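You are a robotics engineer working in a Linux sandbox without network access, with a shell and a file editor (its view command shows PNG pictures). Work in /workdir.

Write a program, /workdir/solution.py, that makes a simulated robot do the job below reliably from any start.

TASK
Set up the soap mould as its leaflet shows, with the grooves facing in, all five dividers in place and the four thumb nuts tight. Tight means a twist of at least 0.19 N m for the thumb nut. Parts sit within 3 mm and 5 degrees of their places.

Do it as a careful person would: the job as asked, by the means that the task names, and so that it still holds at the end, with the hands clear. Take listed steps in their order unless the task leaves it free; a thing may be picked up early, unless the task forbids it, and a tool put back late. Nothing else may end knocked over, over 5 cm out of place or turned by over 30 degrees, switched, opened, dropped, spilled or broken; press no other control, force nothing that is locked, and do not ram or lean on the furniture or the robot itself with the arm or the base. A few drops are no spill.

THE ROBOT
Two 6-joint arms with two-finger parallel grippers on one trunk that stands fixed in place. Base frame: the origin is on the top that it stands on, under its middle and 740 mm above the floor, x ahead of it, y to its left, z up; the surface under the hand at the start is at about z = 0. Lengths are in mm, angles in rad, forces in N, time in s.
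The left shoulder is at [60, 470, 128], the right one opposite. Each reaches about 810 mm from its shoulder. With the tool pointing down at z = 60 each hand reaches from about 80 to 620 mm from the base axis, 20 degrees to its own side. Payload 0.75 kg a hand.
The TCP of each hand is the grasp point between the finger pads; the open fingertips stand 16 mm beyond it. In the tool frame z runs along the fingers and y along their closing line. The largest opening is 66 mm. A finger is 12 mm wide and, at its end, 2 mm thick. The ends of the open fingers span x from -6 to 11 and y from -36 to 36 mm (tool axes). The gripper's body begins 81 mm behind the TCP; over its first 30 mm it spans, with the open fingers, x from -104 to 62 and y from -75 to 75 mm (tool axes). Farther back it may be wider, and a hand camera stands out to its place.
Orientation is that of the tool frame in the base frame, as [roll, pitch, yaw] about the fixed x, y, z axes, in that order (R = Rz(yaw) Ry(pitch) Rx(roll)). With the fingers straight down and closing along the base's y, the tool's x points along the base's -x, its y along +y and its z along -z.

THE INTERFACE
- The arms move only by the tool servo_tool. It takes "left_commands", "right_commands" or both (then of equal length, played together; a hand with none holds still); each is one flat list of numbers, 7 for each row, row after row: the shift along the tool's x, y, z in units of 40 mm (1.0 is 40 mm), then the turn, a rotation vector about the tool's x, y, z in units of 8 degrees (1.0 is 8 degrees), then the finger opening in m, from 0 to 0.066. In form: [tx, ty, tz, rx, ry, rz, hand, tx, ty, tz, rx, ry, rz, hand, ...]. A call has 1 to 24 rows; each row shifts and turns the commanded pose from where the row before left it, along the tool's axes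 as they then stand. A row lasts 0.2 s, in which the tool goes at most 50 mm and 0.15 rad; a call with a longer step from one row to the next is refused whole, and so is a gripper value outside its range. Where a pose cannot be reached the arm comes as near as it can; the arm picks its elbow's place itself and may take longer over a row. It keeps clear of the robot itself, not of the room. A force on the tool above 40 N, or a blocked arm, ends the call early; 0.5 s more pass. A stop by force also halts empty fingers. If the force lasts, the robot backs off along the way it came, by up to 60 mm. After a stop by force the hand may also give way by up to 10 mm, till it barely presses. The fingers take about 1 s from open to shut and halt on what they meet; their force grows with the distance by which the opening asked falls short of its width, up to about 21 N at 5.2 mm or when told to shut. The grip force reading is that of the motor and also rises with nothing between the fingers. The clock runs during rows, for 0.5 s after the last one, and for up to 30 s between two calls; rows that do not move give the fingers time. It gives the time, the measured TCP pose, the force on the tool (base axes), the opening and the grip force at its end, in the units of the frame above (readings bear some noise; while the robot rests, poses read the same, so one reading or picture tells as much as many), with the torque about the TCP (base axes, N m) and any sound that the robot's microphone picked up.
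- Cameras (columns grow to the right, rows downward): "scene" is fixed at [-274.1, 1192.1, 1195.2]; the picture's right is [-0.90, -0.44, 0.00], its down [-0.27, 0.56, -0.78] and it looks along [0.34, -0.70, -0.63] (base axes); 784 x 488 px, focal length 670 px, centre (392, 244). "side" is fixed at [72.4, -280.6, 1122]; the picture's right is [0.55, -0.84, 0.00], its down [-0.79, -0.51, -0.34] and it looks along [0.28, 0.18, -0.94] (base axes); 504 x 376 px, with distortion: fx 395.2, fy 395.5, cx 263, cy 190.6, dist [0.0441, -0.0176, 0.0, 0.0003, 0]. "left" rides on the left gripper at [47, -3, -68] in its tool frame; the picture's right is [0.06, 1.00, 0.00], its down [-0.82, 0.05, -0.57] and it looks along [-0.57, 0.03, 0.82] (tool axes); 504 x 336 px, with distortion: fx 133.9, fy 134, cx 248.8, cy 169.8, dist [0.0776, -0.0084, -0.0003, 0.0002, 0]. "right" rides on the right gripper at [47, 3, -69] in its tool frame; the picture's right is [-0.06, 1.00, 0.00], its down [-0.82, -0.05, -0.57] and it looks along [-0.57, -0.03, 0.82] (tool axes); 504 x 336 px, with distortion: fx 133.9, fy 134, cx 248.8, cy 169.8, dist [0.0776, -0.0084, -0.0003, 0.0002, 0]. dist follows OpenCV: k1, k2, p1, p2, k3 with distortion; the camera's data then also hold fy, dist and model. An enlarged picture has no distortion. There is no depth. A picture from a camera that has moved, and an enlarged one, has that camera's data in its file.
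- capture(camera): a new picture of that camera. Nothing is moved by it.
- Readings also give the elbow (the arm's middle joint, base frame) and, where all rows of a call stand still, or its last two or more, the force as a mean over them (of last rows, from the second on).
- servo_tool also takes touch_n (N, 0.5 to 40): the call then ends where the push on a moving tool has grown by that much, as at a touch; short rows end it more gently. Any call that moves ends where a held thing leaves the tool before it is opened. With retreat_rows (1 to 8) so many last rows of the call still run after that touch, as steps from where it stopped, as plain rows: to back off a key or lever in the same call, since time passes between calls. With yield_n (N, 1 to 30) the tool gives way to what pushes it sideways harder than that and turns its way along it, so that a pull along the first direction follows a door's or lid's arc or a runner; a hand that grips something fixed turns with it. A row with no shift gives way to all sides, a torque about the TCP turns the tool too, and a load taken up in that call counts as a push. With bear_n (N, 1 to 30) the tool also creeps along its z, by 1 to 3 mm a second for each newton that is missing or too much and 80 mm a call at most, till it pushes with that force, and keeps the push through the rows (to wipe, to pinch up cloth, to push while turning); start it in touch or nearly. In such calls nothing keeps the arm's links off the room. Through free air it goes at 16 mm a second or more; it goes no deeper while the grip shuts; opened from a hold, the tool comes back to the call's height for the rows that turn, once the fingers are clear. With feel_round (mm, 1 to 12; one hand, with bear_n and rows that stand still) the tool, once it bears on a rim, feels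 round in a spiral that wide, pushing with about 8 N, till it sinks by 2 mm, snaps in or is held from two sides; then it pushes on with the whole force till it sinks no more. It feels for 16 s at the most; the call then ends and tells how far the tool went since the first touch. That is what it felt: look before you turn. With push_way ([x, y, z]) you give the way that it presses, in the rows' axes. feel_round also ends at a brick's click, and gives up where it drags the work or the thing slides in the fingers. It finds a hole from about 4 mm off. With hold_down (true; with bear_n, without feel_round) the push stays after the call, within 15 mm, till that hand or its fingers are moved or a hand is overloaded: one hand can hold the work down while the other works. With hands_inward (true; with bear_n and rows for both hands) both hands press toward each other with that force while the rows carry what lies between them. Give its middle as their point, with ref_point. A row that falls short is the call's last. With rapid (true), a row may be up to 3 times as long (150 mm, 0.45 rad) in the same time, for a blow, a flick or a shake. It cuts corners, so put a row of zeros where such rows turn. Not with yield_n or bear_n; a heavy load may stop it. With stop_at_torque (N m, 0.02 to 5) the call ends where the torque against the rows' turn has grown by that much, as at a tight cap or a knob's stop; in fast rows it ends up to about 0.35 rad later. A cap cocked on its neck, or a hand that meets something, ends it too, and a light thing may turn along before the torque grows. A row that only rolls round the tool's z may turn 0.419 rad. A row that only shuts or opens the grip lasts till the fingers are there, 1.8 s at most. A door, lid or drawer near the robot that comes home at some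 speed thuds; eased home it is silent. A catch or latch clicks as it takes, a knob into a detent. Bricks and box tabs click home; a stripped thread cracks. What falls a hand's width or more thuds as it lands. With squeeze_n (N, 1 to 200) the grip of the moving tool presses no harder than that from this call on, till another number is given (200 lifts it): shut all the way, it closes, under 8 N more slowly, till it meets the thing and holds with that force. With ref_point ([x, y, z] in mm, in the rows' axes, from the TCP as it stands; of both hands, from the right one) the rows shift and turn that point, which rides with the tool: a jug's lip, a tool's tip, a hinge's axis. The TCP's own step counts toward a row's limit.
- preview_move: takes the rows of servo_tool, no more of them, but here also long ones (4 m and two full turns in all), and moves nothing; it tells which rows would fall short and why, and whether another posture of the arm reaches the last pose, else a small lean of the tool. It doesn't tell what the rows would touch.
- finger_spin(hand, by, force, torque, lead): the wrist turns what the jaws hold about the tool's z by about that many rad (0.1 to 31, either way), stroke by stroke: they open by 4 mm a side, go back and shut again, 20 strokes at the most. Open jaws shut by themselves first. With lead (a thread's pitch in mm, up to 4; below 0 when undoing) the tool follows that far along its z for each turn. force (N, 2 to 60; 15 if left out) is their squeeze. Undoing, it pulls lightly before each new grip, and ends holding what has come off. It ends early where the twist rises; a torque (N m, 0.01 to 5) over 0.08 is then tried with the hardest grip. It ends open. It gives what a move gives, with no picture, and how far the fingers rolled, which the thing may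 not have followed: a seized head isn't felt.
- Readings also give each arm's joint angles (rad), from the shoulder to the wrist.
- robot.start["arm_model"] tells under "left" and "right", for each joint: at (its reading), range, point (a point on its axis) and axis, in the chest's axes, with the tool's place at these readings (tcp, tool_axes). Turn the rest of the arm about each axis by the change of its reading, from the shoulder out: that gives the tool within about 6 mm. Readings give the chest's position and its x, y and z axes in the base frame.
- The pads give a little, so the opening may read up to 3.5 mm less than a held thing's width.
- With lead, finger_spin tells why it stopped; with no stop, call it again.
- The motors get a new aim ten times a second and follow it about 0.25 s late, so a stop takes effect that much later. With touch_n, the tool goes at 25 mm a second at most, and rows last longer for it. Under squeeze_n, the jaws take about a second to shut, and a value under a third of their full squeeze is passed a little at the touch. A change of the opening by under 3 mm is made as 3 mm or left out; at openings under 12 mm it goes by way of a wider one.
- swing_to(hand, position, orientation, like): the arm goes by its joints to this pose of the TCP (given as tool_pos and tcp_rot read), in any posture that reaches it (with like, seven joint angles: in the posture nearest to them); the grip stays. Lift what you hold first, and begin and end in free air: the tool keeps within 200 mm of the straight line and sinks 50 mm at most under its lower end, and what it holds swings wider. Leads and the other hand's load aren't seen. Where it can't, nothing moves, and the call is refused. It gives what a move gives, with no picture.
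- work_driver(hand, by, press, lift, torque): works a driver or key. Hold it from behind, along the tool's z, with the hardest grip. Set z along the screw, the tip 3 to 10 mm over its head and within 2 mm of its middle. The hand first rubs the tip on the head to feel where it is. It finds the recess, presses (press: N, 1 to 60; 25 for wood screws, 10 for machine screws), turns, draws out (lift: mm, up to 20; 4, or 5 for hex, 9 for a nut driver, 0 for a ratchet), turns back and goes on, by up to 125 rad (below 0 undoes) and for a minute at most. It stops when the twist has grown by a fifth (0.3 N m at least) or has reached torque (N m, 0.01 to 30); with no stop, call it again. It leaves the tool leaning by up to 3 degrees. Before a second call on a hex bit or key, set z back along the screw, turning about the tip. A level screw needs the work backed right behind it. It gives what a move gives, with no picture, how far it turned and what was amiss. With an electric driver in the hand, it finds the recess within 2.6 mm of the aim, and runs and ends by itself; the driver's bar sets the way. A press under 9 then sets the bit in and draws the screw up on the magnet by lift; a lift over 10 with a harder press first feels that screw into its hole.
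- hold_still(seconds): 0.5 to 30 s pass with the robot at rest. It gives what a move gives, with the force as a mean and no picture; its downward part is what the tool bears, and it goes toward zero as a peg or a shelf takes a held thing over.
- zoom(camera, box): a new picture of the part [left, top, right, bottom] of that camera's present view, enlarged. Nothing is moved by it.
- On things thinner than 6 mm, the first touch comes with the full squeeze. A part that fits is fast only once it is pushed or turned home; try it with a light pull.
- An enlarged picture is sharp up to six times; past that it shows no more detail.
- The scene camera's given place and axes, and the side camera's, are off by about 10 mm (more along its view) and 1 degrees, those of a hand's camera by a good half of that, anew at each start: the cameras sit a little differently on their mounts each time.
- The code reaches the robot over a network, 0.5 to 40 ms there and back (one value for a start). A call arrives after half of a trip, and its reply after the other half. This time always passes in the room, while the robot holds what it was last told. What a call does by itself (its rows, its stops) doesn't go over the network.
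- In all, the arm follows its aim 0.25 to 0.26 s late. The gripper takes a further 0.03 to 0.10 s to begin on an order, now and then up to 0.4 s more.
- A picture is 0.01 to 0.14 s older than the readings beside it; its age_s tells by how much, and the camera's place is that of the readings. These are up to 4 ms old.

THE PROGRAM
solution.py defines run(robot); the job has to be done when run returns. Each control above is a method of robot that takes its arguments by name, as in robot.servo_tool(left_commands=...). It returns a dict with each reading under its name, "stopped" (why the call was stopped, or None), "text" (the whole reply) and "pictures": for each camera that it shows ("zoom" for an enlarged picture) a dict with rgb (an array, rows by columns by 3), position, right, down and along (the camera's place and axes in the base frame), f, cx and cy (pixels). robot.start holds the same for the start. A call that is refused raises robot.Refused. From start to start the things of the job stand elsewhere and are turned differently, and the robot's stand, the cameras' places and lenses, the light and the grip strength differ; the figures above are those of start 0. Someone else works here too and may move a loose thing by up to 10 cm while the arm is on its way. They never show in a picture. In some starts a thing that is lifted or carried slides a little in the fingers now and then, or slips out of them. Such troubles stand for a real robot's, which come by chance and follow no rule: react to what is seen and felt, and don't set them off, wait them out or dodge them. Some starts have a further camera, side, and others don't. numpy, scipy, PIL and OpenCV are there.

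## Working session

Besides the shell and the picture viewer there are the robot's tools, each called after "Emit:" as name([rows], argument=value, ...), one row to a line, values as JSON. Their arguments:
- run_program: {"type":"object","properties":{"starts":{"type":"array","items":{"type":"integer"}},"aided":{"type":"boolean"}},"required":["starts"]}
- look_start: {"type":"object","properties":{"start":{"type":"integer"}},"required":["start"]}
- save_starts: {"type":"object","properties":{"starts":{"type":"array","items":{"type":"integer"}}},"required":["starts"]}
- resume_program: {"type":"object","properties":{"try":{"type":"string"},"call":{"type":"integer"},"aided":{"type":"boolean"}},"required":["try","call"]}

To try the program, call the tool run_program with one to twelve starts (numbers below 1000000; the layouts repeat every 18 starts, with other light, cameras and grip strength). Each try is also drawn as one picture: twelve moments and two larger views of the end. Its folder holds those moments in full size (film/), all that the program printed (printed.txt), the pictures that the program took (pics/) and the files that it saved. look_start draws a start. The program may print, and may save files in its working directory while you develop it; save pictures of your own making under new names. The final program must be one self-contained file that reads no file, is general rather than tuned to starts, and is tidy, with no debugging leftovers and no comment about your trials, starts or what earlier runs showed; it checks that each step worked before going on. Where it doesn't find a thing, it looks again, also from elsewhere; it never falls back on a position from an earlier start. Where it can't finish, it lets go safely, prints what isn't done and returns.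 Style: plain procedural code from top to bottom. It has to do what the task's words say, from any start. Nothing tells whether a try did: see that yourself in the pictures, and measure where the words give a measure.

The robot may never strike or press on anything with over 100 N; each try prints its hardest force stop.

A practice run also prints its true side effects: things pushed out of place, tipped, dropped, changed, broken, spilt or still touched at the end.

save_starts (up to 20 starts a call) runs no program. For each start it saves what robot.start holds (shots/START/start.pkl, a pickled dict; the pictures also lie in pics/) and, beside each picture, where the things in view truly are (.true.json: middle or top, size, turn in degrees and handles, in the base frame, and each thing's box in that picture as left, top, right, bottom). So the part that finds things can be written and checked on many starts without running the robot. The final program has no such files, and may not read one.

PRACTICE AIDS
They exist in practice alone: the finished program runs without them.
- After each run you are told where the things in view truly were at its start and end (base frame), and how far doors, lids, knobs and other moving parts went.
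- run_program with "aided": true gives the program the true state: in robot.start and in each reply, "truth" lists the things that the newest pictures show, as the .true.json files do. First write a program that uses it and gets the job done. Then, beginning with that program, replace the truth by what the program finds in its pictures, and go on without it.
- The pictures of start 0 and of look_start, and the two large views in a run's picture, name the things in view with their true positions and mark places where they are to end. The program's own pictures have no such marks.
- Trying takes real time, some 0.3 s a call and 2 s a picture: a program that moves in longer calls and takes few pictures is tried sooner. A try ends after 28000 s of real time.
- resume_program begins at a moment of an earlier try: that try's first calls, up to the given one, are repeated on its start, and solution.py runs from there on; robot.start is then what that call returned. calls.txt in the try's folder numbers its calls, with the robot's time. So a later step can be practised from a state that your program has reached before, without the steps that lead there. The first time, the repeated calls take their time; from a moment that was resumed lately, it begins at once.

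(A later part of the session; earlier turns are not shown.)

```bash
cd /workdir && cat src/c_fit.py src/d_arm.py
```

```text
# ---------------------------------------------------------------- fitting shapes to pictures
# Cameras and things hang on frames; a frame has a pose in its parent and a belief about it.

def new_frame(T, parent=None):
    return Record(T=T.copy(), parent=parent, mean=T.copy(), cov=np.eye(6))


def believe(frame, T, mm, degrees):
    """Expect the frame at T, give or take so much along and about its parent's axes."""
    axes = np.kron(np.eye(2), T[:3, :3])
    sigma = np.r_[np.broadcast_to(mm, 3), np.broadcast_to(degrees, 3) * DEG]
    frame.T, frame.mean, frame.cov = T.copy(), T.copy(), axes.T @ np.diag(sigma ** 2) @ axes
    return frame


def chain(frame):
    return [frame] + chain(frame.parent) if frame else []


def world(frame):
    return world(frame.parent) @ frame.T if frame else np.eye(4)


def new_thing(kind, T):
    return Record(kind=kind, shapes=SHAPES[kind], frame=new_frame(T), place=None, shown=0, match=0)


def new_view(picture, frame, white, balls):
    """A picture with its camera's frame, and the balls (in that frame) that stand for the robot."""
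    rgb = cv2.GaussianBlur((picture["rgb"] / white).astype(np.float32), (0, 0), 0.7)
    return Record(frame=frame, rgb=rgb, grain=float(np.median(norm(rgb[::4, 2::4] - rgb[::4, :-2:4]))) / 2,
                  f=picture["f"], centre=np.array([picture["cx"], picture["cy"]]) - 0.5,
                  size=np.array(rgb.shape[1::-1]), balls=balls[norm(balls[:, :3]) > balls[:, 3] + 3])


def looks_like(rgb, colour):
    """How much each pixel looks like that material, from 0 to 1."""
    red, green, blue = np.moveaxis(np.log(rgb + 6), -1, 0)
    warm, deep, light = red - green, green - blue, (rgb[..., 0] + rgb[..., 1] + rgb[..., 2]) / 3
    hue, tint = warm / np.maximum(deep, 0.05), abs(warm + deep)
    if colour == "blue":
        return ramp(-warm - deep, 0.3, 0.55)
    if colour == "yellow":
        return ramp(deep, 0.45, 0.8) * ramp(hue, 0.48, 0.33)
    if colour == "wood":
        return ramp(deep, 0.15, 0.27) * ramp(hue, 0.2, 0.32) * ramp(hue, 0.95, 0.72) * ramp(light, 8, 25)
    if colour == "brown":
        return ramp(warm, 0.08, 0.18) * ramp(hue, 0.6, 0.85)
    if colour == "black":
        return ramp(light, 90, 45) * ramp(tint, 0.9, 0.5)
    return ramp(tint, 0.45, 0.25) * {"grey": ramp(light, 25, 45), "white": ramp(light, 50, 110), "steel": 0.8}[colour]


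def project(view, points):
    local = apply(inv(world(view.frame)), points)
    return local[..., :2] / np.maximum(local[..., 2:], 1e-3) * view.f + view.centre


def sample(image, uv):
    uv = uv.astype(np.float32)
    return cv2.remap(image, uv[..., 0], uv[..., 1], cv2.INTER_LINEAR)


def hidden(view, points, things):
    """Which points the robot or the things hide from the view."""
    C = world(view.frame)
    local = apply(inv(C), points)
    depth = unit(local) @ view.balls[:, :3].T
    inside = (view.balls[:, :3] ** 2).sum(1) - depth ** 2 < view.balls[:, 3] ** 2
    out = (inside & (depth > 0) & (depth < norm(local)[:, None])).any(1)
    for thing in things:
        back = inv(world(thing.frame))
        start = apply(back, C[:3, 3])
        ray = (apply(back, points) - start + 1e-9).T[:, None]
        low, high = (BOXES[thing.kind] + [[0.3], [-0.3]] - start).transpose(1, 2, 0)[..., None]
        near, far = np.minimum(low / ray, high / ray).max(0), np.maximum(low / ray, high / ray).min(0)
        out |= ((near < far) & (near < 1) & (far > 0)).any(0)
    return out


def outline(shape, eye):
    """All edge points of a shape for an eye in its own frame."""
    edges = [shape.edges]
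    for x, y, radius, z0, z1 in shape.shafts:
        towards = (eye - (x, y, 0)) * (1, 1, 0)
        sine = min(radius / norm(towards), 0.99)
        z = np.arange(z0 + 0.8, z1 - 0.5, 0.5)[:, None]
        for side in (-1, 1):
            out = sine * unit(towards) + side * np.sqrt(1 - sine ** 2) * np.cross(Z, unit(towards))
            rows = (x, y, 0) + radius * out + z * Z, Z, out + unit(towards) / 4, out - unit(towards) / 4
            edges.append(np.stack(np.broadcast_arrays(*rows), 1))
    return np.concatenate(edges)


def seen_edges(view, thing, shape, blockers):
    """The edge points of one of a thing's shapes that the view should show, 5 pixels apart."""
    T = world(thing.frame)
    eye = apply(inv(T), world(view.frame)[:3, 3])
    edges = outline(shape, eye)
    facing = np.einsum("nkj,nj->nk", edges[:, 2:], unit(eye - edges[:, 0]))
    points = apply(T, edges[:, 0])
    uv = project(view, points)
    along = project(view, points + 0.5 * edges[:, 1] @ T[:3, :3].T) - uv
    keep = np.flatnonzero((facing.max(1) > 0.03) & (uv > 3).all(1) & (uv < view.size - 4).all(1))
    keep = keep[np.diff(np.cumsum(norm(along[keep])) // 5, prepend=-1) > 0]
    keep = keep[~hidden(view, points[keep], blockers)]
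    points, uv = points[keep], uv[keep]
    normal = unit(along[keep])[:, ::-1] * (1, -1)
    outward = project(view, points + 0.1 * edges[keep, 2:].sum(1) @ T[:3, :3].T) - uv
    normal *= np.where((normal * outward).sum(1) < 0, -1, 1)[:, None]
    return Record(points=points, uv=uv, normal=normal, rim=facing[keep].min(1) < 0.03, colour=shape.colour)


def edge_slopes(view, thing, seen, free):
    """How far each edge point moves along its normal as the free frames move."""
    C = world(view.frame)
    local = apply(inv(C), seen.points)
    pull = np.c_[seen.normal, -(seen.normal * local[:, :2]).sum(1) / local[:, 2]] * view.f / local[:, 2:]
    pull = pull @ C[:3, :3].T
    columns = []
    for frame in free:
        sign = any(f is frame for f in chain(thing.frame)) - any(f is frame for f in chain(view.frame))
        W = world(frame)
        columns += [sign * pull @ W[:3, :3], sign * np.cross(seen.points - W[:3, 3], pull) @ W[:3, :3]]
    return np.hstack(columns)


def edge_candidates(view, seen, reach):
    """For each edge point the best picture edges along its normal: offsets and merits."""
    widest = int(reach.max()) + 3
    steps = np.arange(-widest, widest + 1)
    uv = seen.uv[:, None] + steps[:, None] * seen.normal[:, None]
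    side = 1.5 * seen.normal[:, None, ::-1] * (1, -1)
    left, middle, right = (sample(view.rgb, uv + k * side) for k in (-1, 0, 1))
    strip = (left + middle + right) / 3
    slope = np.gradient(strip, axis=1)
    across, along = norm(slope), norm(right - left) / 3
    merit = np.clip(across - 1.5 * along - view.grain, 0, None) / (across + 0.008 * strip.sum(-1) + 0.6)
    own = looks_like(strip, seen.colour)
    inner, outer = np.roll(own, 2, 1), np.roll(own, -2, 1)
    merit *= np.where(seen.rim[:, None], (0.1 + 0.9 * inner) * (1 - 0.5 * outer), 0.1 + 0.6 * np.minimum(inner, outer))
    if seen.colour in ("white", "black"):
        brighter_outside = slope.sum(-1) > 0
        merit *= np.where(seen.rim[:, None] & (brighter_outside == (seen.colour == "white")), 0.2, 1)
    before, after = np.roll(across, 1, 1), np.roll(across, -1, 1)
    merit *= (across > before) & (across >= after) & (abs(steps) <= reach[:, None])
    offset = steps + 0.5 * (after - before) / np.maximum(2 * across - before - after, 1e-9)
    best = np.argsort(-merit * np.exp(-(steps / reach[:, None]) ** 2), 1)[:, :5]
    return np.clip(np.take_along_axis(offset, best, 1), -widest, widest), np.take_along_axis(merit, best, 1)


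def solve_edges(slopes, offsets, merits, blur, weight, info, away, starts, widths):
    """Robust linear fit from several starts; returns the best step, its information and its support."""
    steps, rows = starts, slopes * np.sqrt(weight)[:, None]
    outer = (rows[:, :, None] * rows[:, None]).reshape(len(rows), -1)
    for width in widths:
        sigma = np.hypot(blur, width)
        miss = offsets - (steps @ slopes.T)[..., None]
        like = merits * np.exp(-0.5 * (miss / sigma[:, None]) ** 2)
        share = like / (like.sum(-1, keepdims=True) + 0.15) / sigma[:, None] ** 2
        H = (share.sum(-1) @ outer).reshape(-1, *info.shape) + info
        pull = ((share * miss).sum(-1) * weight) @ slopes - (steps + away) @ info
        steps = steps + np.linalg.solve(H, pull[..., None])[..., 0]
    miss = offsets - (steps @ slopes.T)[..., None]
    support = (merits * np.exp(-0.5 * (miss / (1.5 * blur[:, None])) ** 2)).max(-1)
    score = 3 * support @ weight - 0.5 * (((steps + away) @ info) * (steps + away)).sum(1)
    best = np.argmax(score)
    return steps[best], H[best], support[best]


def fit(views, things, free, blockers, tries=24, rounds=3):
    """Move the free frames till the things' edges lie on those in the views.

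    Leaves each free frame's uncertainty in .spread, and on each thing how many edge
    points were in view (.shown) and how well the pictures bore them out (.match).
    """
    info = np.zeros((6 * len(free),) * 2)
    for k, frame in enumerate(free):
        info[6 * k:6 * k + 6, 6 * k:6 * k + 6] = np.linalg.inv(frame.cov)
    cov = prior = np.linalg.inv(info)
    rng = np.random.default_rng(0)
    for n in range(rounds):
        found = []
        for view in views:
            for k, thing, shape in [(k, thing, shape) for k, thing in enumerate(things) for shape in thing.shapes]:
                seen = seen_edges(view, thing, shape, blockers)
                if len(seen.uv) >= 3:
                    slopes = edge_slopes(view, thing, seen, free)
                    sigma = np.sqrt(((slopes @ (cov + prior / 30 ** n)) * slopes).sum(1))
                    offsets, merits = edge_candidates(view, seen, np.clip(2.5 * sigma + 3, 3, 60))
                    blur = np.hypot(0.6, shape.rough * view.f / norm(seen.points - world(view.frame)[:3, 3]))
                    weight = np.full(len(blur), 0.4 / np.sqrt(1 + len(blur) / 80))
                    found.append((slopes, offsets, merits, blur, weight, np.minimum(sigma, 25), np.full(len(blur), k)))
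        if not found:
            support = owner = np.zeros(0)
            break
        slopes, offsets, merits, blur, weight, sigma, owner = map(np.concatenate, zip(*found))
        away = np.concatenate([to_vec(inv(frame.mean) @ frame.T) for frame in free])
        starts = rng.standard_normal((tries if n == 0 else 1, len(info))) @ np.linalg.cholesky(prior).T
        starts[0] = 0
        widths = [sigma * s for s in (0.6, 0.5, 0.4, 0.3, 0.2, 0.15, 0.1, 0.05, 0.02, 0, 0)]
        step, H, support = solve_edges(slopes, offsets, merits, blur, weight, info, away, starts, widths)
        cov = np.linalg.inv(H)
        for k, frame in enumerate(free):
            frame.T = frame.T @ from_vec(step[6 * k:6 * k + 6])
    for k, frame in enumerate(free):
        frame.spread = cov[6 * k:6 * k + 6, 6 * k:6 * k + 6]
    for k, thing in enumerate(things):
        thing.shown = int((owner == k).sum())
        thing.match = float(support[owner == k].sum() / max(thing.shown, 1))


# ---------------------------------------------------------------- the arms

UPPER_ARM, FOREARM, HAND = np.array([60.0, 0, 300]), 300, 200
JOINT_LOW, JOINT_HIGH = np.array([(-2.0, -1.5, 0.3, -2.4, 0.2, -2.93), (2.0, 1.2, 2.9, 2.4, 2.15, 2.93)])
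SPAN = 603                                        # farthest that the wrist is taken from the shoulder
SAG = np.array([0, 20, 11, 0, 0, 0]) / 1000       # how far the joints hang below their command
PLAY = np.array([4, 12, 4.5, 2.5, 1, 5]) / 1000   # how far friction makes them trail it
PAD = np.array([3.0, 0, 13])                      # where the fingers touch, in the tool frame
# An arm's errors: the pose of its stand, the zeros of its joints, the give of two of them, and a
# small remainder at the tool that holds only near the present pose.
ARM_SPREAD = np.r_[[10] * 3, [0.012] * 3, [0.05] * 6, [0.008] * 2, [0.7] * 3, [0.0025] * 3]

cell = Record(robot=None, reading=None, arms=[], cameras=[], things=[], base=None, mat=None, surveys=0, failed=[])


def forward(q):
    upper = turn(q[0] * Z) @ turn(q[1] * Y)
    fore = upper @ turn(q[2] * Y)
    R = fore @ turn(q[3] * Z) @ turn(q[4] * Y) @ turn(q[5] * Z)
    return pose(upper @ UPPER_ARM + FOREARM * fore[:, 2] + HAND * R[:, 2], R)


def wrist_of(T):
    return T[..., :3, 3] - HAND * T[..., :3, 2]


def inverse(T):
    """Joint angles for one tool pose or an array of them, given from the shoulder."""
    wrist, upper, crook = wrist_of(T), norm(UPPER_ARM), np.arctan2(UPPER_ARM[0], UPPER_ARM[2])
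    x, y, z = np.moveaxis(wrist, -1, 0)
    bend = np.arccos(np.clip((norm(wrist) ** 2 - upper ** 2 - FOREARM ** 2) / (2 * upper * FOREARM), -1, 1))
    lift = np.arctan2(np.hypot(x, y), z) - np.arctan2(FOREARM * np.sin(bend), upper + FOREARM * np.cos(bend))
    heading = np.arctan2(y, x)
    fore = Rotation.from_euler("ZY", np.stack([heading, lift + bend], -1).reshape(-1, 2)).as_matrix()
    W = fore.transpose(0, 2, 1).reshape(T[..., :3, :3].shape) @ T[..., :3, :3]
    return np.stack([heading, lift - crook, bend + crook, np.arctan2(W[..., 1, 2], W[..., 0, 2]),
                     np.arccos(np.clip(W[..., 2, 2], -1, 1)), np.arctan2(W[..., 2, 1], -W[..., 2, 0])], -1)


def joint_errors(q, error):
    give = np.zeros_like(q)
    give[..., 1], give[..., 2] = np.sin(q[..., 1]) * error[12], np.sin(q[..., 1] + q[..., 2]) * error[13]
    return error[6:12] + give


def tool_at(arm, q, error):
    """Where the tool truly is at these joint readings."""
    return arm.root @ from_vec(error[:6]) @ forward(q + joint_errors(q, error)) @ from_vec(error[14:])


def joints_for(arm, T):
    """The joint readings at which the tool truly is at T."""
    q = inverse(inv(arm.root @ from_vec(arm.error[:6])) @ T @ inv(from_vec(arm.error[14:])))
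    return q - joint_errors(q, arm.error)


def shoulder_of(arm):
    return apply(arm.root, arm.error[:3])


def read_pose(reading, name):
    return pose(reading[name + "_tool_pos"], Rotation.from_euler("xyz", reading[name + "_tcp_rot"]).as_matrix())


def camera_pose(picture):
    axes = np.array([picture["right"], picture["down"], picture["along"]]).T
    return pose(picture["position"], Rotation.from_matrix(axes).as_matrix())


def new_arm(start, name):
    shoulder = np.add(start["arm_model"][name]["point"][1], start["chest position"])
    tool, picture = read_pose(start, name), start["pictures"][name]
    q = inverse(shifted(tool, -shoulder))
    arm = Record(name=name, shoulder=shoulder, root=pose(shoulder), q=q, sent=forward(q - SAG), way=np.zeros(6),
                 error=np.zeros(20), cov=np.diag(ARM_SPREAD ** 2), frame=new_frame(tool), opening=66, width=66,
                 load=None, parked=False)
    arm.camera = new_camera(name, picture, new_frame(inv(tool) @ camera_pose(picture), arm.frame))
    return arm


def new_camera(name, picture, frame):
    return Record(name=name, frame=frame, lens=picture, white=np.ones(3))


def note_reading(reading):
    cell.reading = reading
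    for arm in cell.arms:
        q = inverse(shifted(read_pose(reading, arm.name), -arm.shoulder))
        moved = abs(q - arm.q).sum()
        if moved > 0.001:
            fade = np.r_[np.ones(14), np.full(6, 0.9 * np.exp(-moved / 0.5))]
            arm.error, arm.cov = arm.error * fade, arm.cov * np.outer(fade, fade) + np.diag((1 - fade ** 2) * ARM_SPREAD ** 2)
        arm.q, arm.width = q, reading[arm.name + "_width"]
        arm.frame.T = tool_at(arm, q, arm.error)


def expect_tool(arm):
    """Set the belief about the tool's frame from the calibration; returns how its errors act on it."""
    T = arm.frame.T = arm.frame.mean = tool_at(arm, arm.q, arm.error)
    slopes = np.array([to_vec(inv(T) @ tool_at(arm, arm.q, arm.error + d)) for d in 1e-5 * np.eye(20)]).T / 1e-5
    arm.frame.cov = slopes @ arm.cov @ slopes.T
    return slopes


def learn(arm, slopes):
    """Take a fit of the tool's frame into the calibration."""
    frame = arm.frame
    gain = arm.cov @ slopes.T @ np.linalg.inv(frame.cov)
    step = gain @ to_vec(inv(frame.mean) @ frame.T)
    arm.error = arm.error + step
    arm.cov = arm.cov - gain @ (frame.cov - frame.spread) @ gain.T + np.diag((0.06 * step) ** 2)
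    arm.error[14:] += to_vec(inv(tool_at(arm, arm.q, arm.error)) @ frame.T)


# ---------------------------------------------------------------- keeping clear
# The robot is a set of balls (x, y, z, radius); the things are their boxes.

def finger_balls():
    balls = []
    for back in (1, 3, 5.5, 8.5, 12, 16, 21, 27, 34, 42, 51, 61, 72):
        wide = min(back, 62)
        radius, low, high = 1 + 0.18 * wide, -1.8 - 0.42 * wide, 8.5 + 0.3 * wide
        for x in np.linspace(low + radius, high - radius, 4):
            balls.append((x, 0.08 * wide + radius, 16 - back, radius))
    return np.array(balls)


FINGER = finger_balls()
BODY = np.array([(50, 0, -80, 16), (-82, 0, -106, 26), (-50, 0, -130, 25), (0, 0, -150, 42), (0, 0, -200, 40)]
                + [(x, y, -103, 22) for x in (-10, 10) for y in (-56, -28, 0, 28, 56)], float)


def moved_balls(T, balls):
    return np.c_[apply(T, balls[:, :3]), balls[:, 3]]


def hand_balls(opening):
    finger = FINGER + (0, opening / 2, 0, 0)
    return np.vstack([finger, finger * (1, -1, 1, 1), BODY])


def link_balls(arm, T):
    q = inverse(inv(arm.root) @ T)
    elbow = apply(arm.root, turn(q[0] * Z) @ turn(q[1] * Y) @ UPPER_ARM)
    shoulder = shoulder_of(arm)
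    points = np.vstack([np.linspace(wrist_of(T), elbow, 8), np.linspace(elbow, shoulder, 8), [shoulder - 70 * Z]])
    return np.c_[points, [32] * 15 + [55, 90]]


def robot_balls(arms):
    return np.vstack([balls for arm in arms for balls in
                      (moved_balls(arm.frame.T, hand_balls(arm.width)), link_balls(arm, arm.frame.T))])


def body_balls(kind):
    """Points along the edges of a part's boxes."""
    points = []
    for low, high in BOXES[kind]:
        grid = np.stack(np.meshgrid(*[np.linspace(a, b, int((b - a) / 12) + 2) for a, b in zip(low, high)]), -1).reshape(-1, 3)
        points += list(grid[(np.isclose(grid, low) | np.isclose(grid, high)).sum(1) >= 2])
    return np.c_[points, np.zeros(len(points))]


BULK = {kind: body_balls(kind) for kind in JOB}


def clearance(balls, things):
    """The least gap between the balls and the things or the table."""
    least = (balls[:, 2] - balls[:, 3]).min()
    for thing in things:
        local = apply(inv(world(thing.frame)), balls[:, :3])[:, None]
        beyond = np.maximum(BOXES[thing.kind][:, 0] - local, local - BOXES[thing.kind][:, 1])
        distance = norm(np.maximum(beyond, 0)) + np.minimum(beyond.max(-1), 0)
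        least = min(least, (distance.min(1) - balls[:, 3]).min())
    return least


def ball_gap(a, b):
    return (norm(a[:, None, :3] - b[:, :3]) - a[:, None, 3] - b[:, 3]).min()


def other_arm(arm):
    return cell.arms[arm is cell.arms[0]]


def others(thing):
    return [other for other in cell.things if other is not thing]


def room_at(arm, T):
    """The clearance that the hand, its load and the forearm would have at T."""
    balls = np.vstack([moved_balls(T, hand_balls(arm.width if arm.load else arm.opening)), link_balls(arm, T)[:6]])
    if arm.load:
        balls = np.vstack([balls, moved_balls(T @ arm.load.frame.T, BULK[arm.load.kind])])
    return min(clearance(balls, others(arm.load)), ball_gap(balls, robot_balls([other_arm(arm)])))


# ---------------------------------------------------------------- moving

def send(arm, commands, **options):
    """Play rows through these commanded poses; tells whether they all ran."""
    rows = []
    for T in commands:
        whole, start = to_vec(inv(arm.sent) @ T), arm.sent
        count = int(max(norm(whole[:3]) / 45, norm(whole[3:]) / (0.14 if norm(whole[:5]) > 1e-8 else 0.41))) + 1
        for k in range(count):
            next_pose = between(start, T, (k + 1) / count)
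            step, arm.sent = to_vec(inv(arm.sent) @ next_pose), next_pose
            rows.append([*step[:3] / 40, *step[3:] / (8 * DEG), arm.opening / 1000])
    arm.parked = False
    for k in range(0, len(rows), 24):
        flat = [round(float(value), 6) for row in rows[k:k + 24] for value in row]
        note_reading(cell.robot.servo_tool(**{arm.name + "_commands": flat}, **options))
        if cell.reading["stopped"]:
            print("   STOPPED", cell.reading["stopped"], cell.reading[arm.name + "_wrist_force"], arm.frame.T[:3, 3])  #D
            arm.sent, arm.way = forward(arm.q), np.zeros(6)
            return False
    return True


def resync(arm, trust=(0.8, 0.8, 0.7, 0.6, 0.6, 0.7)):
    """Infer the commanded pose from the readings of an arm that came to rest in free air."""
    inferred = arm.q + arm.way * PLAY - SAG
    doubt = np.clip((inverse(arm.sent) - inferred) * (1 - np.array(trust)), -0.002, 0.002)
    arm.sent = forward(inferred + doubt)


def drive(arm, path, **options):
    """Take the tool along true poses, leading each joint by its friction."""
    commands, last = [], arm.q
    for q in joints_for(arm, np.array(path)):
        arm.way, last = np.where(abs(q - last) > 0.0008, np.sign(q - last), arm.way), np.where(abs(q - last) > 0.0008, q, last)
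        commands.append(forward(q + arm.way * PLAY - SAG))
    return send(arm, commands + commands[-1:], **options)


def in_reach(arm, T):
    """T, drawn in toward the shoulder as far as is needed to reach it."""
    wrist = wrist_of(T) - shoulder_of(arm)
    excess = norm(wrist[:2]) - np.sqrt(max(SPAN ** 2 - wrist[2] ** 2, 0))
    return shifted(T, -max(excess, 0) * unit(wrist * (1, 1, 0)))


def sweep(arm, A, B, step):
    """Poses on the straight line from A to B, spinning the way round that the wrist allows."""
    R, joints = B[:3, :3] @ A[:3, :3].T, joints_for(arm, B) - joints_for(arm, A)
    spin = np.arctan2(R[1, 0] - R[0, 1], R[0, 0] + R[1, 1])
    spin += 2 * np.pi * np.round((joints[0] - joints[5] - spin) / (2 * np.pi))
    swing = rotvec(turn(-spin * Z) @ R)
    count = int(max(gap(A, B)[0] / step, (abs(spin) + norm(swing)) / 0.11)) + 1
    return [pose(A[:3, 3] + s * (B[:3, 3] - A[:3, 3]), turn(s * spin * Z) @ turn(s * swing) @ A[:3, :3])
            for s in np.arange(1, count + 1) / count]


def move(arm, T, step=12):
    """A straight move through free air."""
    done = drive(arm, sweep(arm, arm.frame.T, in_reach(arm, T), step))
    if done:
        resync(arm)
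    print("      move", (arm.frame.T[:3, 3] - T[:3, 3]).round(1), round(gap(arm.frame.T, T)[1] / DEG, 2))  #D
    return done


def travel(arm, T):
    """Go up, across as low as the things allow, and down to T."""
    A = arm.frame.T
    for height in max(A[2, 3], T[2, 3]) + np.arange(0, 200, 10):
        up, over = (shifted(P, (height - P[2, 3]) * Z) for P in (A, T))
        across = [in_reach(arm, P) for P in [up] + sweep(arm, up, over, 26)]
        if all(room_at(arm, P) > 16 for P in across):
            break
    path = sweep(arm, A, up, 16) + across[1:] + [over] + sweep(arm, over, T, 12)
    done = drive(arm, [in_reach(arm, P) for P in path])
    if done:
        resync(arm)
    print("      travel", (arm.frame.T[:3, 3] - T[:3, 3]).round(1), round(gap(arm.frame.T, T)[1] / DEG, 2))  #D
    return done


def rise(arm, height):
    return move(arm, shifted(arm.frame.T, height * Z), 6)


def nudge(arm, T):
    """Bring the fingers sideways onto T by the wrist alone, whose joints have little friction."""
    off = np.clip(apply(inv(arm.frame.T), T[:3, 3]), -5, 5)
    send(arm, [arm.sent @ turned(np.eye(4), np.cross(Z, off) / HAND, -HAND * Z)] * 2)


def roll(arm, by, step, **options):
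    """Turn the hand about its own axis, by so much in each row."""
    angles = np.linspace(0, by, int(abs(by) / step) + 2)[1:]
    return send(arm, [arm.sent @ pose(R=turn(angle * Z)) for angle in [*angles, by]], **options)


def set_opening(arm, opening):
    if opening != arm.opening:
        arm.opening = opening
        send(arm, [arm.sent] * 3)


def park(arm, higher=0):
    if higher or not arm.parked:
        side = np.sign(arm.shoulder[1])
        arm.parked = travel(arm, arm.root @ pose((210 - higher / 2, -30 * side, 80 + higher), DOWN))
```

```bash
cd /workdir && cat src/e_look.py src/f_find.py
```

```text
# ---------------------------------------------------------------- looking

def snap(camera, centre=None, times=1):
    """A view from the camera, enlarged about a point of the cell."""
    lens, back = camera.lens, inv(world(camera.frame))
    size = np.array(lens["rgb"].shape[1::-1])
    middle, half = size / 2, size / 2 / times
    if centre is not None:
        local = apply(back, centre)
        flat = local[:2] / max(local[2], 1)
        bulge = np.polyval([*lens.get("dist", (0, 0))[1::-1], 1], min(flat @ flat, 4))
        middle = np.clip((lens["cx"], lens["cy"]) + lens["f"] * flat * bulge, half, size - half)
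    reply = cell.robot.zoom(camera=camera.name, box=[*map(float, middle - half), *map(float, middle + half)])
    return new_view(reply["pictures"]["zoom"], camera.frame, camera.white, moved_balls(back, robot_balls(cell.arms)))


def snap_across(camera, centre, width):
    """A view that shows about so many mm around a point."""
    span = camera.lens["rgb"].shape[0] / camera.lens["f"] * norm(centre - world(camera.frame)[:3, 3])
    return snap(camera, centre, np.clip(span / width, 1, 6))


def pinned(views):
    """These views, no longer riding on the hand that took them."""
    frame = new_frame(world(views[0].frame))
    for view in views:
        view.frame = frame
    return views


def landmarks():
    """The base and the parts that are in place on it."""
    return [cell.base] + [thing for thing in cell.things if thing.place and thing.kind != "nut"]


def borne_out(things):
    """The share of these things' edges that the last fit found."""
    return sum(thing.match * thing.shown for thing in things) / max(sum(thing.shown for thing in things), 60)


def expect_base(mm):
    """The base is loose on the mat, and may have slid by about so much."""
    return believe(cell.base.frame, cell.base.frame.T, (mm, mm, 0.01), (0.002, 0.002, 0.3 * mm))


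def balance_white(camera, view):
    plate = np.array([(x, y, PLATE_TOP) for x in range(-80, 81, 10) for y in range(-120, 121, 10)], float)
    uv = project(view, plate[~hidden(view, plate, [])])
    uv = uv[((uv > 1) & (uv < view.size - 2)).all(1)]
    if len(uv) > 40:
        white = np.median(sample(view.rgb, uv[None])[0], 0) * camera.white
        camera.white = white / white.mean()


def locate_hand(arm, views, marks, tries=8):
    """Fit the hand's pose to the fixed things in its views, and learn from that."""
    slopes = expect_tool(arm)
    fit(views, marks, [arm.frame], cell.things, tries)
    good = borne_out(marks) > 0.2
    show("hand", arm, views, marks)  #D
    if good:
        learn(arm, slopes)
    else:
        arm.frame.T = arm.frame.mean
    return good


def finger_thing(arm, side):
    shape, tip = new_shape("black"), arm.width / 2
    add_line(shape, (8.5, side * (tip + 1.2), 15.4), (14.4, side * (tip + 15), -15), X, (-0.3, side, 0.6))
    add_line(shape, (-1.6, side * (tip - 0.1), 15.4), (-20.2, side * (tip + 5.1), -35), (0.4, -side, 0), -X)
    add_line(shape, (6.5, side * (tip - 0.1), 15.4), (-1.6, side * (tip - 0.1), 15.4), (0, -side, -0.2), Z)
    return Record(shapes=[shape], frame=arm.frame)


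def locate_camera_on_hand(arm):
    """Find how the camera sits on the hand, from the fingers' edges at two openings."""
    mount = believe(arm.camera.frame, arm.camera.frame.T, 5, 0.6)
    for opening in (66, 26, 66):
        set_opening(arm, opening)
        view, fingers = snap(arm.camera, apply(arm.frame.T, (0, 0, 0)), 2), [finger_thing(arm, side) for side in (-1, 1)]
        view.balls = view.balls[:0]
        fit([view], fingers, [mount], [], 40)
        print("mount", arm.name, to_vec(inv(mount.mean) @ mount.T) / np.r_[1, 1, 1, DEG, DEG, DEG], [round(f.match, 2) for f in fingers])  #D
        if min(finger.match for finger in fingers) > 0.25:
            mount.mean, mount.cov = mount.T, 2 * mount.spread
        mount.T = mount.mean


def hand_pose(x, y, z, facing, lean=0):
    """Fingers down, the camera looking toward `facing` and the fingers tipped that way by `lean` (degrees)."""
    return pose((x, y, z), turn(facing * DEG * Z) @ DOWN @ turn(-lean * DEG * Y))


def calibrate(arm):
    """Look at the base from several sides, to learn where the hand truly is."""
    side, base = np.sign(arm.shoulder[1]), landmarks()
    for k, (x, y, z, facing, lean) in enumerate([(-20, 110, 190, -90, 0), (-60, 50, 170, 0, 10), (70, 110, 170, -160, 0),
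                                                 (0, 20, 180, -100, -25), (110, 120, 160, -80, 20)]):
        travel(arm, hand_pose(x, side * y, z, side * facing, lean))
        if k == 0:
            locate_camera_on_hand(arm)
        view = snap(arm.camera)
        if locate_hand(arm, [view], base, 60 if k < 2 else 16) and k == 0:
            balance_white(arm.camera, view)


def survey(arm):
    """Views from above of the arm's half of the mat, from other places each time."""
    side, views = np.sign(arm.shoulder[1]), []
    out, along, facing = [(0, 0, 0), (40, 30, 25), (-60, -30, -25), (20, 80, 60), (-30, -70, -60)][cell.surveys % 5]
    set_opening(arm, 66)
    for x, y in ((140, 150), (150, 350), (-20, 350), (-20, 190)):
        travel(arm, hand_pose(x + out, side * (y + along), 210, side * facing))
        taken = [snap(arm.camera)] + [snap(arm.camera, apply(world(arm.camera.frame), (u, -60, 100)), 2) for u in (-80, 80)]
        locate_hand(arm, taken[:1], landmarks() + [cell.mat])
        views += pinned(taken)
    park(arm)
    return views


def overview():
    """Views of the whole mat from the fixed cameras."""
    return [snap_across(camera, np.array([70, y, 20.0]), 520) for camera in cell.cameras for y in (-330, 0, 330)]


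# ---------------------------------------------------------------- finding things

CELL = 2.0                                 # mm for each pixel of a plan view
FOUND = {**dict.fromkeys(JOB, 0.22), "long wall": 0.19, "short wall": 0.19}   # the least match of a part
TABLE = np.array([-260, 420, -620, 620])   # the area that is searched: x from, to, y from, to


def height_map(things, area):
    """The height of these things above the table, as a plan view."""
    heights, tops = np.zeros((int((area[3] - area[2]) / CELL), int((area[1] - area[0]) / CELL)), np.float32), []
    for thing in things:
        tops += [apply(world(thing.frame), list(product(*box.T))) for box in BOXES[thing.kind]]
    for corners in sorted(tops, key=lambda corners: corners[:, 2].max()):
        outline = cv2.convexHull(((corners[:, :2] - area[::2]) / CELL).astype(np.int32))
        cv2.fillConvexPoly(heights, outline, float(corners[:, 2].max()))
    return heights


def plan_view(views, colour, area, z, blockers):
    """The area as the views show it from above at height z: that colour's share, edges by doubled angle, brightness."""
    x, y = np.meshgrid(np.arange(area[0], area[1], CELL), np.arange(area[2], area[3], CELL))
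    grid = np.stack([x, y, z + 0 * x], -1)
    total = np.zeros((*x.shape, 5), np.float32)
    for view in views:
        uv = project(view, grid)
        inside = ((uv > 2) & (uv < view.size - 3)).all(-1)
        clear = inside[::4, ::4].copy()
        if clear.any():
            clear[clear] = ~hidden(view, grid[::4, ::4][clear], blockers)
            weight = inside * cv2.resize(cv2.erode(clear.astype(np.float32), None), x.shape[::-1])
            weight /= 1 + (norm(grid - world(view.frame)[:3, 3]) / view.f / CELL) ** 2
            rgb = sample(view.rgb, uv)
            gx, gy = (cv2.Sobel(rgb, cv2.CV_32F, *d, scale=1 / 8) for d in ((1, 0), (0, 1)))
            xx, yy, xy = (gx * gx).sum(-1), (gy * gy).sum(-1), (gx * gy).sum(-1)
            scale = weight / (xx + yy + (0.015 * rgb.sum(-1) + 2) ** 2)
            total += np.stack([weight * looks_like(rgb, colour), scale * (xx - yy), scale * 2 * xy,
                               weight * rgb.mean(-1), weight], -1)
    return total[..., :4] / (total[..., 4:] + 0.1)


def peaks(score, yaws, area, count, length, width):
    """The best places (score, x, y, yaw), each blanking a strip of this size around it."""
    found, score = [], score.copy()
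    for _ in range(count):
        row, column = np.unravel_index(score.argmax(), score.shape)
        found.append((score[row, column], area[0] + CELL * column, area[2] + CELL * row, yaws[row, column]))
        strip = cv2.boxPoints(((float(column), float(row)), (length / CELL, width / CELL), float(yaws[row, column])))
        cv2.fillConvexPoly(score, strip.round().astype(np.int32), 0)
    return found


def find_discs(plan, area, count):
    """The likeliest places of a nut in a plan view: dark spots with a brighter surround."""
    light = cv2.blur(plan[..., 3], (3, 3))
    ring = [np.roll(light, (round(10 * np.sin(a)), round(10 * np.cos(a))), (0, 1)) for a in np.arange(12) * np.pi / 6]
    contrast = np.percentile(ring, 30, axis=0) / (cv2.GaussianBlur(plan[..., 3], (0, 0), 2.5) + 15)
    score = np.maximum(np.log(contrast + 1e-3), 0) * cv2.GaussianBlur(plan[..., 0], (0, 0), 2.5)
    return peaks(score, 0 * score, area, count, 30, 30)


def find_rectangles(plan, area, length, width, count, apart):
    """The likeliest places of a top face of this size in a plan view."""
    size, side = np.array(plan.shape[1::-1]), int(np.hypot(*plan.shape[:2]))
    long, wide = int(length / CELL / 2), max(round(width / CELL / 2), 1)
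    best, yaws = np.zeros(plan.shape[:2], np.float32), np.zeros(plan.shape[:2])
    for yaw in np.arange(0, 180, 2.5):
        warp = cv2.getRotationMatrix2D(tuple(size / 2), yaw, 1)
        warp[:, 2] += (side - size) / 2
        colour, cos2, sin2, _ = cv2.split(cv2.warpAffine(plan, warp, (side, side)))
        edge = cos2 * np.float32(np.cos(2 * yaw * DEG)) + sin2 * np.float32(np.sin(2 * yaw * DEG))
        sides = cv2.blur(cv2.dilate(np.maximum(-edge, 0), np.ones((3, 1))), (2 * long + 1, 1))
        ends = cv2.blur(cv2.dilate(np.maximum(edge, 0), np.ones((1, 3))), (1, 2 * wide + 1)) + 0.1
        score = cv2.blur(colour, (2 * long - 1, 2 * wide - 1)) ** 2
        score *= np.sqrt(abs(np.roll(sides, wide, 0) * np.roll(sides, -wide, 0)))
        score *= np.sqrt(np.sqrt(np.roll(ends, long, 1) * np.roll(ends, -long, 1)))
        score = cv2.warpAffine(score, warp, tuple(size), flags=cv2.WARP_INVERSE_MAP | cv2.INTER_LINEAR)
        yaws[score > best], best = yaw, np.maximum(best, score)
    return peaks(best, yaws, area, count, *apart)


def find_mould():
    """Find the base with the fixed cameras, and move everything into its frame."""
    views, area = [snap(camera) for camera in cell.cameras], (0, 700, -600, 600)
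    given, trials = [camera.frame.T for camera in cell.cameras], []
    for _, x, y, yaw in find_rectangles(plan_view(views, "white", area, PLATE_TOP, []), area, 268, 190, 3, (22, 22)):
        base = new_thing("base", level(x, y, 0, yaw - 90))
        believe(base.frame, base.frame.T, (10, 10, 0.1), (0.01, 0.01, 3))
        free = [believe(camera.frame, T, 12, 1) for camera, T in zip(cell.cameras, given)]
        fit(views, [base], free + [base.frame], [base], 60)
        trials.append((base.match, base.frame.T, [frame.T for frame in free]))
        print("mould", round(_, 2), x, y, yaw, round(base.match, 2), base.frame.T[:3, 3])  #D
    match, place, found = max(trials, key=lambda trial: trial[0])
    if match < 0.2:
        return False
    for arm in cell.arms:
        arm.root = inv(place) @ arm.root
    note_reading(cell.reading)
    cell.base, cell.mat = new_thing("base", np.eye(4)), new_thing("mat", level(72, 0, 0))
    leaflet = new_thing("leaflet", pose((339, 0, 136), turn(31 * DEG * Y) @ turn(90 * DEG * Z)))
    cell.things = [cell.base, cell.mat, leaflet]
    for camera, view, T in zip(cell.cameras, views, found):
        believe(camera.frame, inv(place) @ T, 8, 0.5)
        balance_white(camera, view)
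        views.append(snap_across(camera, 50 * Z, 330))
    believe(cell.mat.frame, cell.mat.frame.T, (15, 15, 0.3), (0.01, 0.01, 2))
    believe(leaflet.frame, leaflet.frame.T, 5, 1.5)
    fit(views, cell.things, [item.frame for item in cell.cameras + cell.things[1:]], cell.things, 8, 4)
    show("mould", None, views, cell.things)  #D
    for camera in cell.cameras:
        camera.frame.mean = camera.frame.T
    return True


def expect_part(part, mm, degrees):
    believe(part.frame, part.frame.T, mm, degrees)
    if part.kind == "nut":
        part.frame.cov[5] = part.frame.cov[:, 5] = 1e-8 * np.eye(6)[5]


def best_views(views, T, count):
    """The views that show this place in most detail."""
    def detail(view):
        uv = project(view, T[:3, 3])
        shown = (uv > 0).all() and (uv < view.size).all() and not hidden(view, T[None, :3, 3], [])[0]
        return shown * view.f / norm(T[:3, 3] - world(view.frame)[:3, 3])
    return [view for view in sorted(views, key=detail, reverse=True)[:count] if detail(view) > 0]


def try_pose(views, kind, T, mm, degrees, tries, blockers):
    part = new_thing(kind, T)
    expect_part(part, mm, degrees)
    fit(best_views(views, T, 7), [part], [part.frame], blockers + [part], tries)
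    part.match *= ramp(part.shown, 15, 40)
    return part


def grooves_right(views, kind, T, blockers):
    """The pose of a wall, turned so that its grooves are on the side where the views show them."""
    top, vote = HALF[kind][2], 0
    spots = [((8, z), Y) for z in np.linspace(5 - top, top - 5, 4)] + [((5.5, top), Z), ((5.5, -top), -Z)] * 2
    grooves = LONG_GROOVES if kind == "long wall" else SHORT_GROOVES
    for view, side in product(best_views(views, T, 7), (1, -1)):
        S = T @ level(0, 0, 0, 90 - 90 * side)
        eye = apply(inv(S), world(view.frame)[:3, 3])
        rows = [[(g + x, *at) for x in (0, -9, 9)] for g in grooves for at, face in spots if unit(eye - (g, *at)) @ face > 0.3]
        if rows:
            points = apply(S, rows)
            uv = project(view, points)
            clear = ((uv > 1) & (uv < view.size - 2)).all(-1) & ~hidden(view, points.reshape(-1, 3), blockers).reshape(-1, 3)
            rgb = sample(view.rgb, uv)[clear.all(1)]
            contrast = norm(rgb[:, :1] - rgb[:, 1:]).min(1) / (norm(rgb).max(1) + 10)
            vote += side * (np.minimum(contrast, 0.4) - 0.12).sum()
    print("      grooves", round(vote, 2))  #D
    return T if vote >= 0 else T @ level(0, 0, 0, 180)


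def best_turn(views, part):
    """The best fit among the ways that the part could be turned in its place."""
    T, blockers = part.frame.T, others(part)
    turns, flipped = [T], T @ pose(R=turn(np.pi * X))
    if part.kind == "nut":
        leans = [(0, 0), (0, 180)] + list(product(range(0, 360, 45), (20, 48, 90, 160)))
        turns += [turned(T, swing(T[:3, 2], turn(yaw * DEG * Z) @ turn(lean * DEG * Y) @ Z), T[:3, 3]) for yaw, lean in leans]
    elif "wall" in part.kind:
        turns = [grooves_right(views, part.kind, P, blockers) for P in (T, flipped)]
    elif "divider" in part.kind and tilt(T) > 0.5:
        turns.append(flipped)
    degrees = 10 if part.kind == "nut" else 2
    best = max((try_pose(views, part.kind, P, 2.5, degrees, 6, blockers) for P in turns), key=lambda trial: trial.match)
    return try_pose(views, part.kind, best.frame.T, 1.5, degrees / 2, 4, blockers)


def likely_poses(views, kind, area, ground, lying, count):
    """Poses at which the plan view hints at a part of this kind, standing or lying on the ground."""
    rest = pose(R=turn(lying * 90 * DEG * X))
    length, width, height = abs(rest[:3, :3] @ HALF[kind]) * 2
    top = {"lid": 16, "nut": 11}.get(kind, height)
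    plan = plan_view(views, SHAPES[kind][0].colour, area, ground + top, cell.things)
    if kind == "nut":
        found = find_discs(plan, area, count)
    else:
        found = find_rectangles(plan, area, length - 20 * (kind == "long wall"), width, count, (length, 22))
    return [level(x, y, ground[int((y - area[2]) / CELL), int((x - area[0]) / CELL)] + height / 2, yaw) @ rest
            for score, x, y, yaw in found if score > found[0][0] / 6]


def stands_free(part):
    """Whether the part keeps out of the things that are already known."""
    core = np.c_[apply(part.frame.T, BULK[part.kind][:, :3] * 0.8), np.zeros(len(BULK[part.kind]))]
    spine = np.c_[apply(part.frame.T, np.linspace(-X, X, 21) * (HALF[part.kind][0] - 10)), np.zeros(21)]
    return clearance(core, cell.things) > -2.5 and clearance(spine, [t for t in cell.things if t.kind == part.kind]) > 1


def loose_parts(kinds):
    return [thing for thing in cell.things if thing.kind in kinds and not thing.place]


def missing(kind):
    return len(JOB[kind]) - sum(thing.kind == kind for thing in cell.things)


def find_parts(views, area):
    """Add the missing parts that these views show to the known things."""
    for lying, propped in ((0, 0), (1, 0), (1, 1), (0, 1)):
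        for kind in ("lid", "long divider", "short divider", "bar", "long wall", "short wall", "nut"):
            if not missing(kind) or (lying and kind in ("lid", "nut")):
                continue
            ground = height_map([thing for thing in cell.things if propped or thing.kind in ("mat", "base")], area)
            ground = cv2.morphologyEx(ground, cv2.MORPH_OPEN, np.ones((5, 5)))
            ground = cv2.dilate(ground, np.ones((41, 41))) if propped or kind == "lid" else ground
            degrees = (15, 15, 3) if lying or propped else (3, 3, 2)
            trials = [try_pose(views, kind, T, (5, 5, 6), degrees, 24, cell.things)
                      for T in likely_poses(views, kind, area, ground, lying, missing(kind) + 3)]
            for part in sorted(trials, key=lambda trial: -trial.match):
                if missing(kind) and (kind == "nut" or part.match > 0.1 and stands_free(part)):
                    first = part.match  #D
                    part = best_turn(views, part)
                    print("  find", kind, lying, propped, part.frame.T[:3, 3].round(), round(first, 2), round(part.match, 2), part.shown)  #D
                    if part.match > FOUND[kind] and stands_free(part):
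                        cell.things.append(part)


def look_around():
    """Find where the base and all loose parts now are."""
    for arm in cell.arms:
        park(arm)
    views = overview()
    if cell.surveys:
        cameras = [believe(camera.frame, camera.frame.mean, 1, 0.07) for camera in cell.cameras]
        fit(views, landmarks() + [cell.mat], [expect_base(6)] + cameras, cell.things, 40)
    for arm in cell.arms:
        views += survey(arm)
    cell.surveys += 1
    for part in loose_parts(JOB):
        trial = try_pose(views, part.kind, part.frame.T, 1.5, 1.5, 4, others(part))
        if trial.match < FOUND[part.kind] or gap(trial.frame.T, part.frame.T)[0] > 4:
            print("  gone", part.kind, part.frame.T[:3, 3], trial.match)  #D
            cell.things = others(part)
    find_parts(views, TABLE)
    compare()  #D
```

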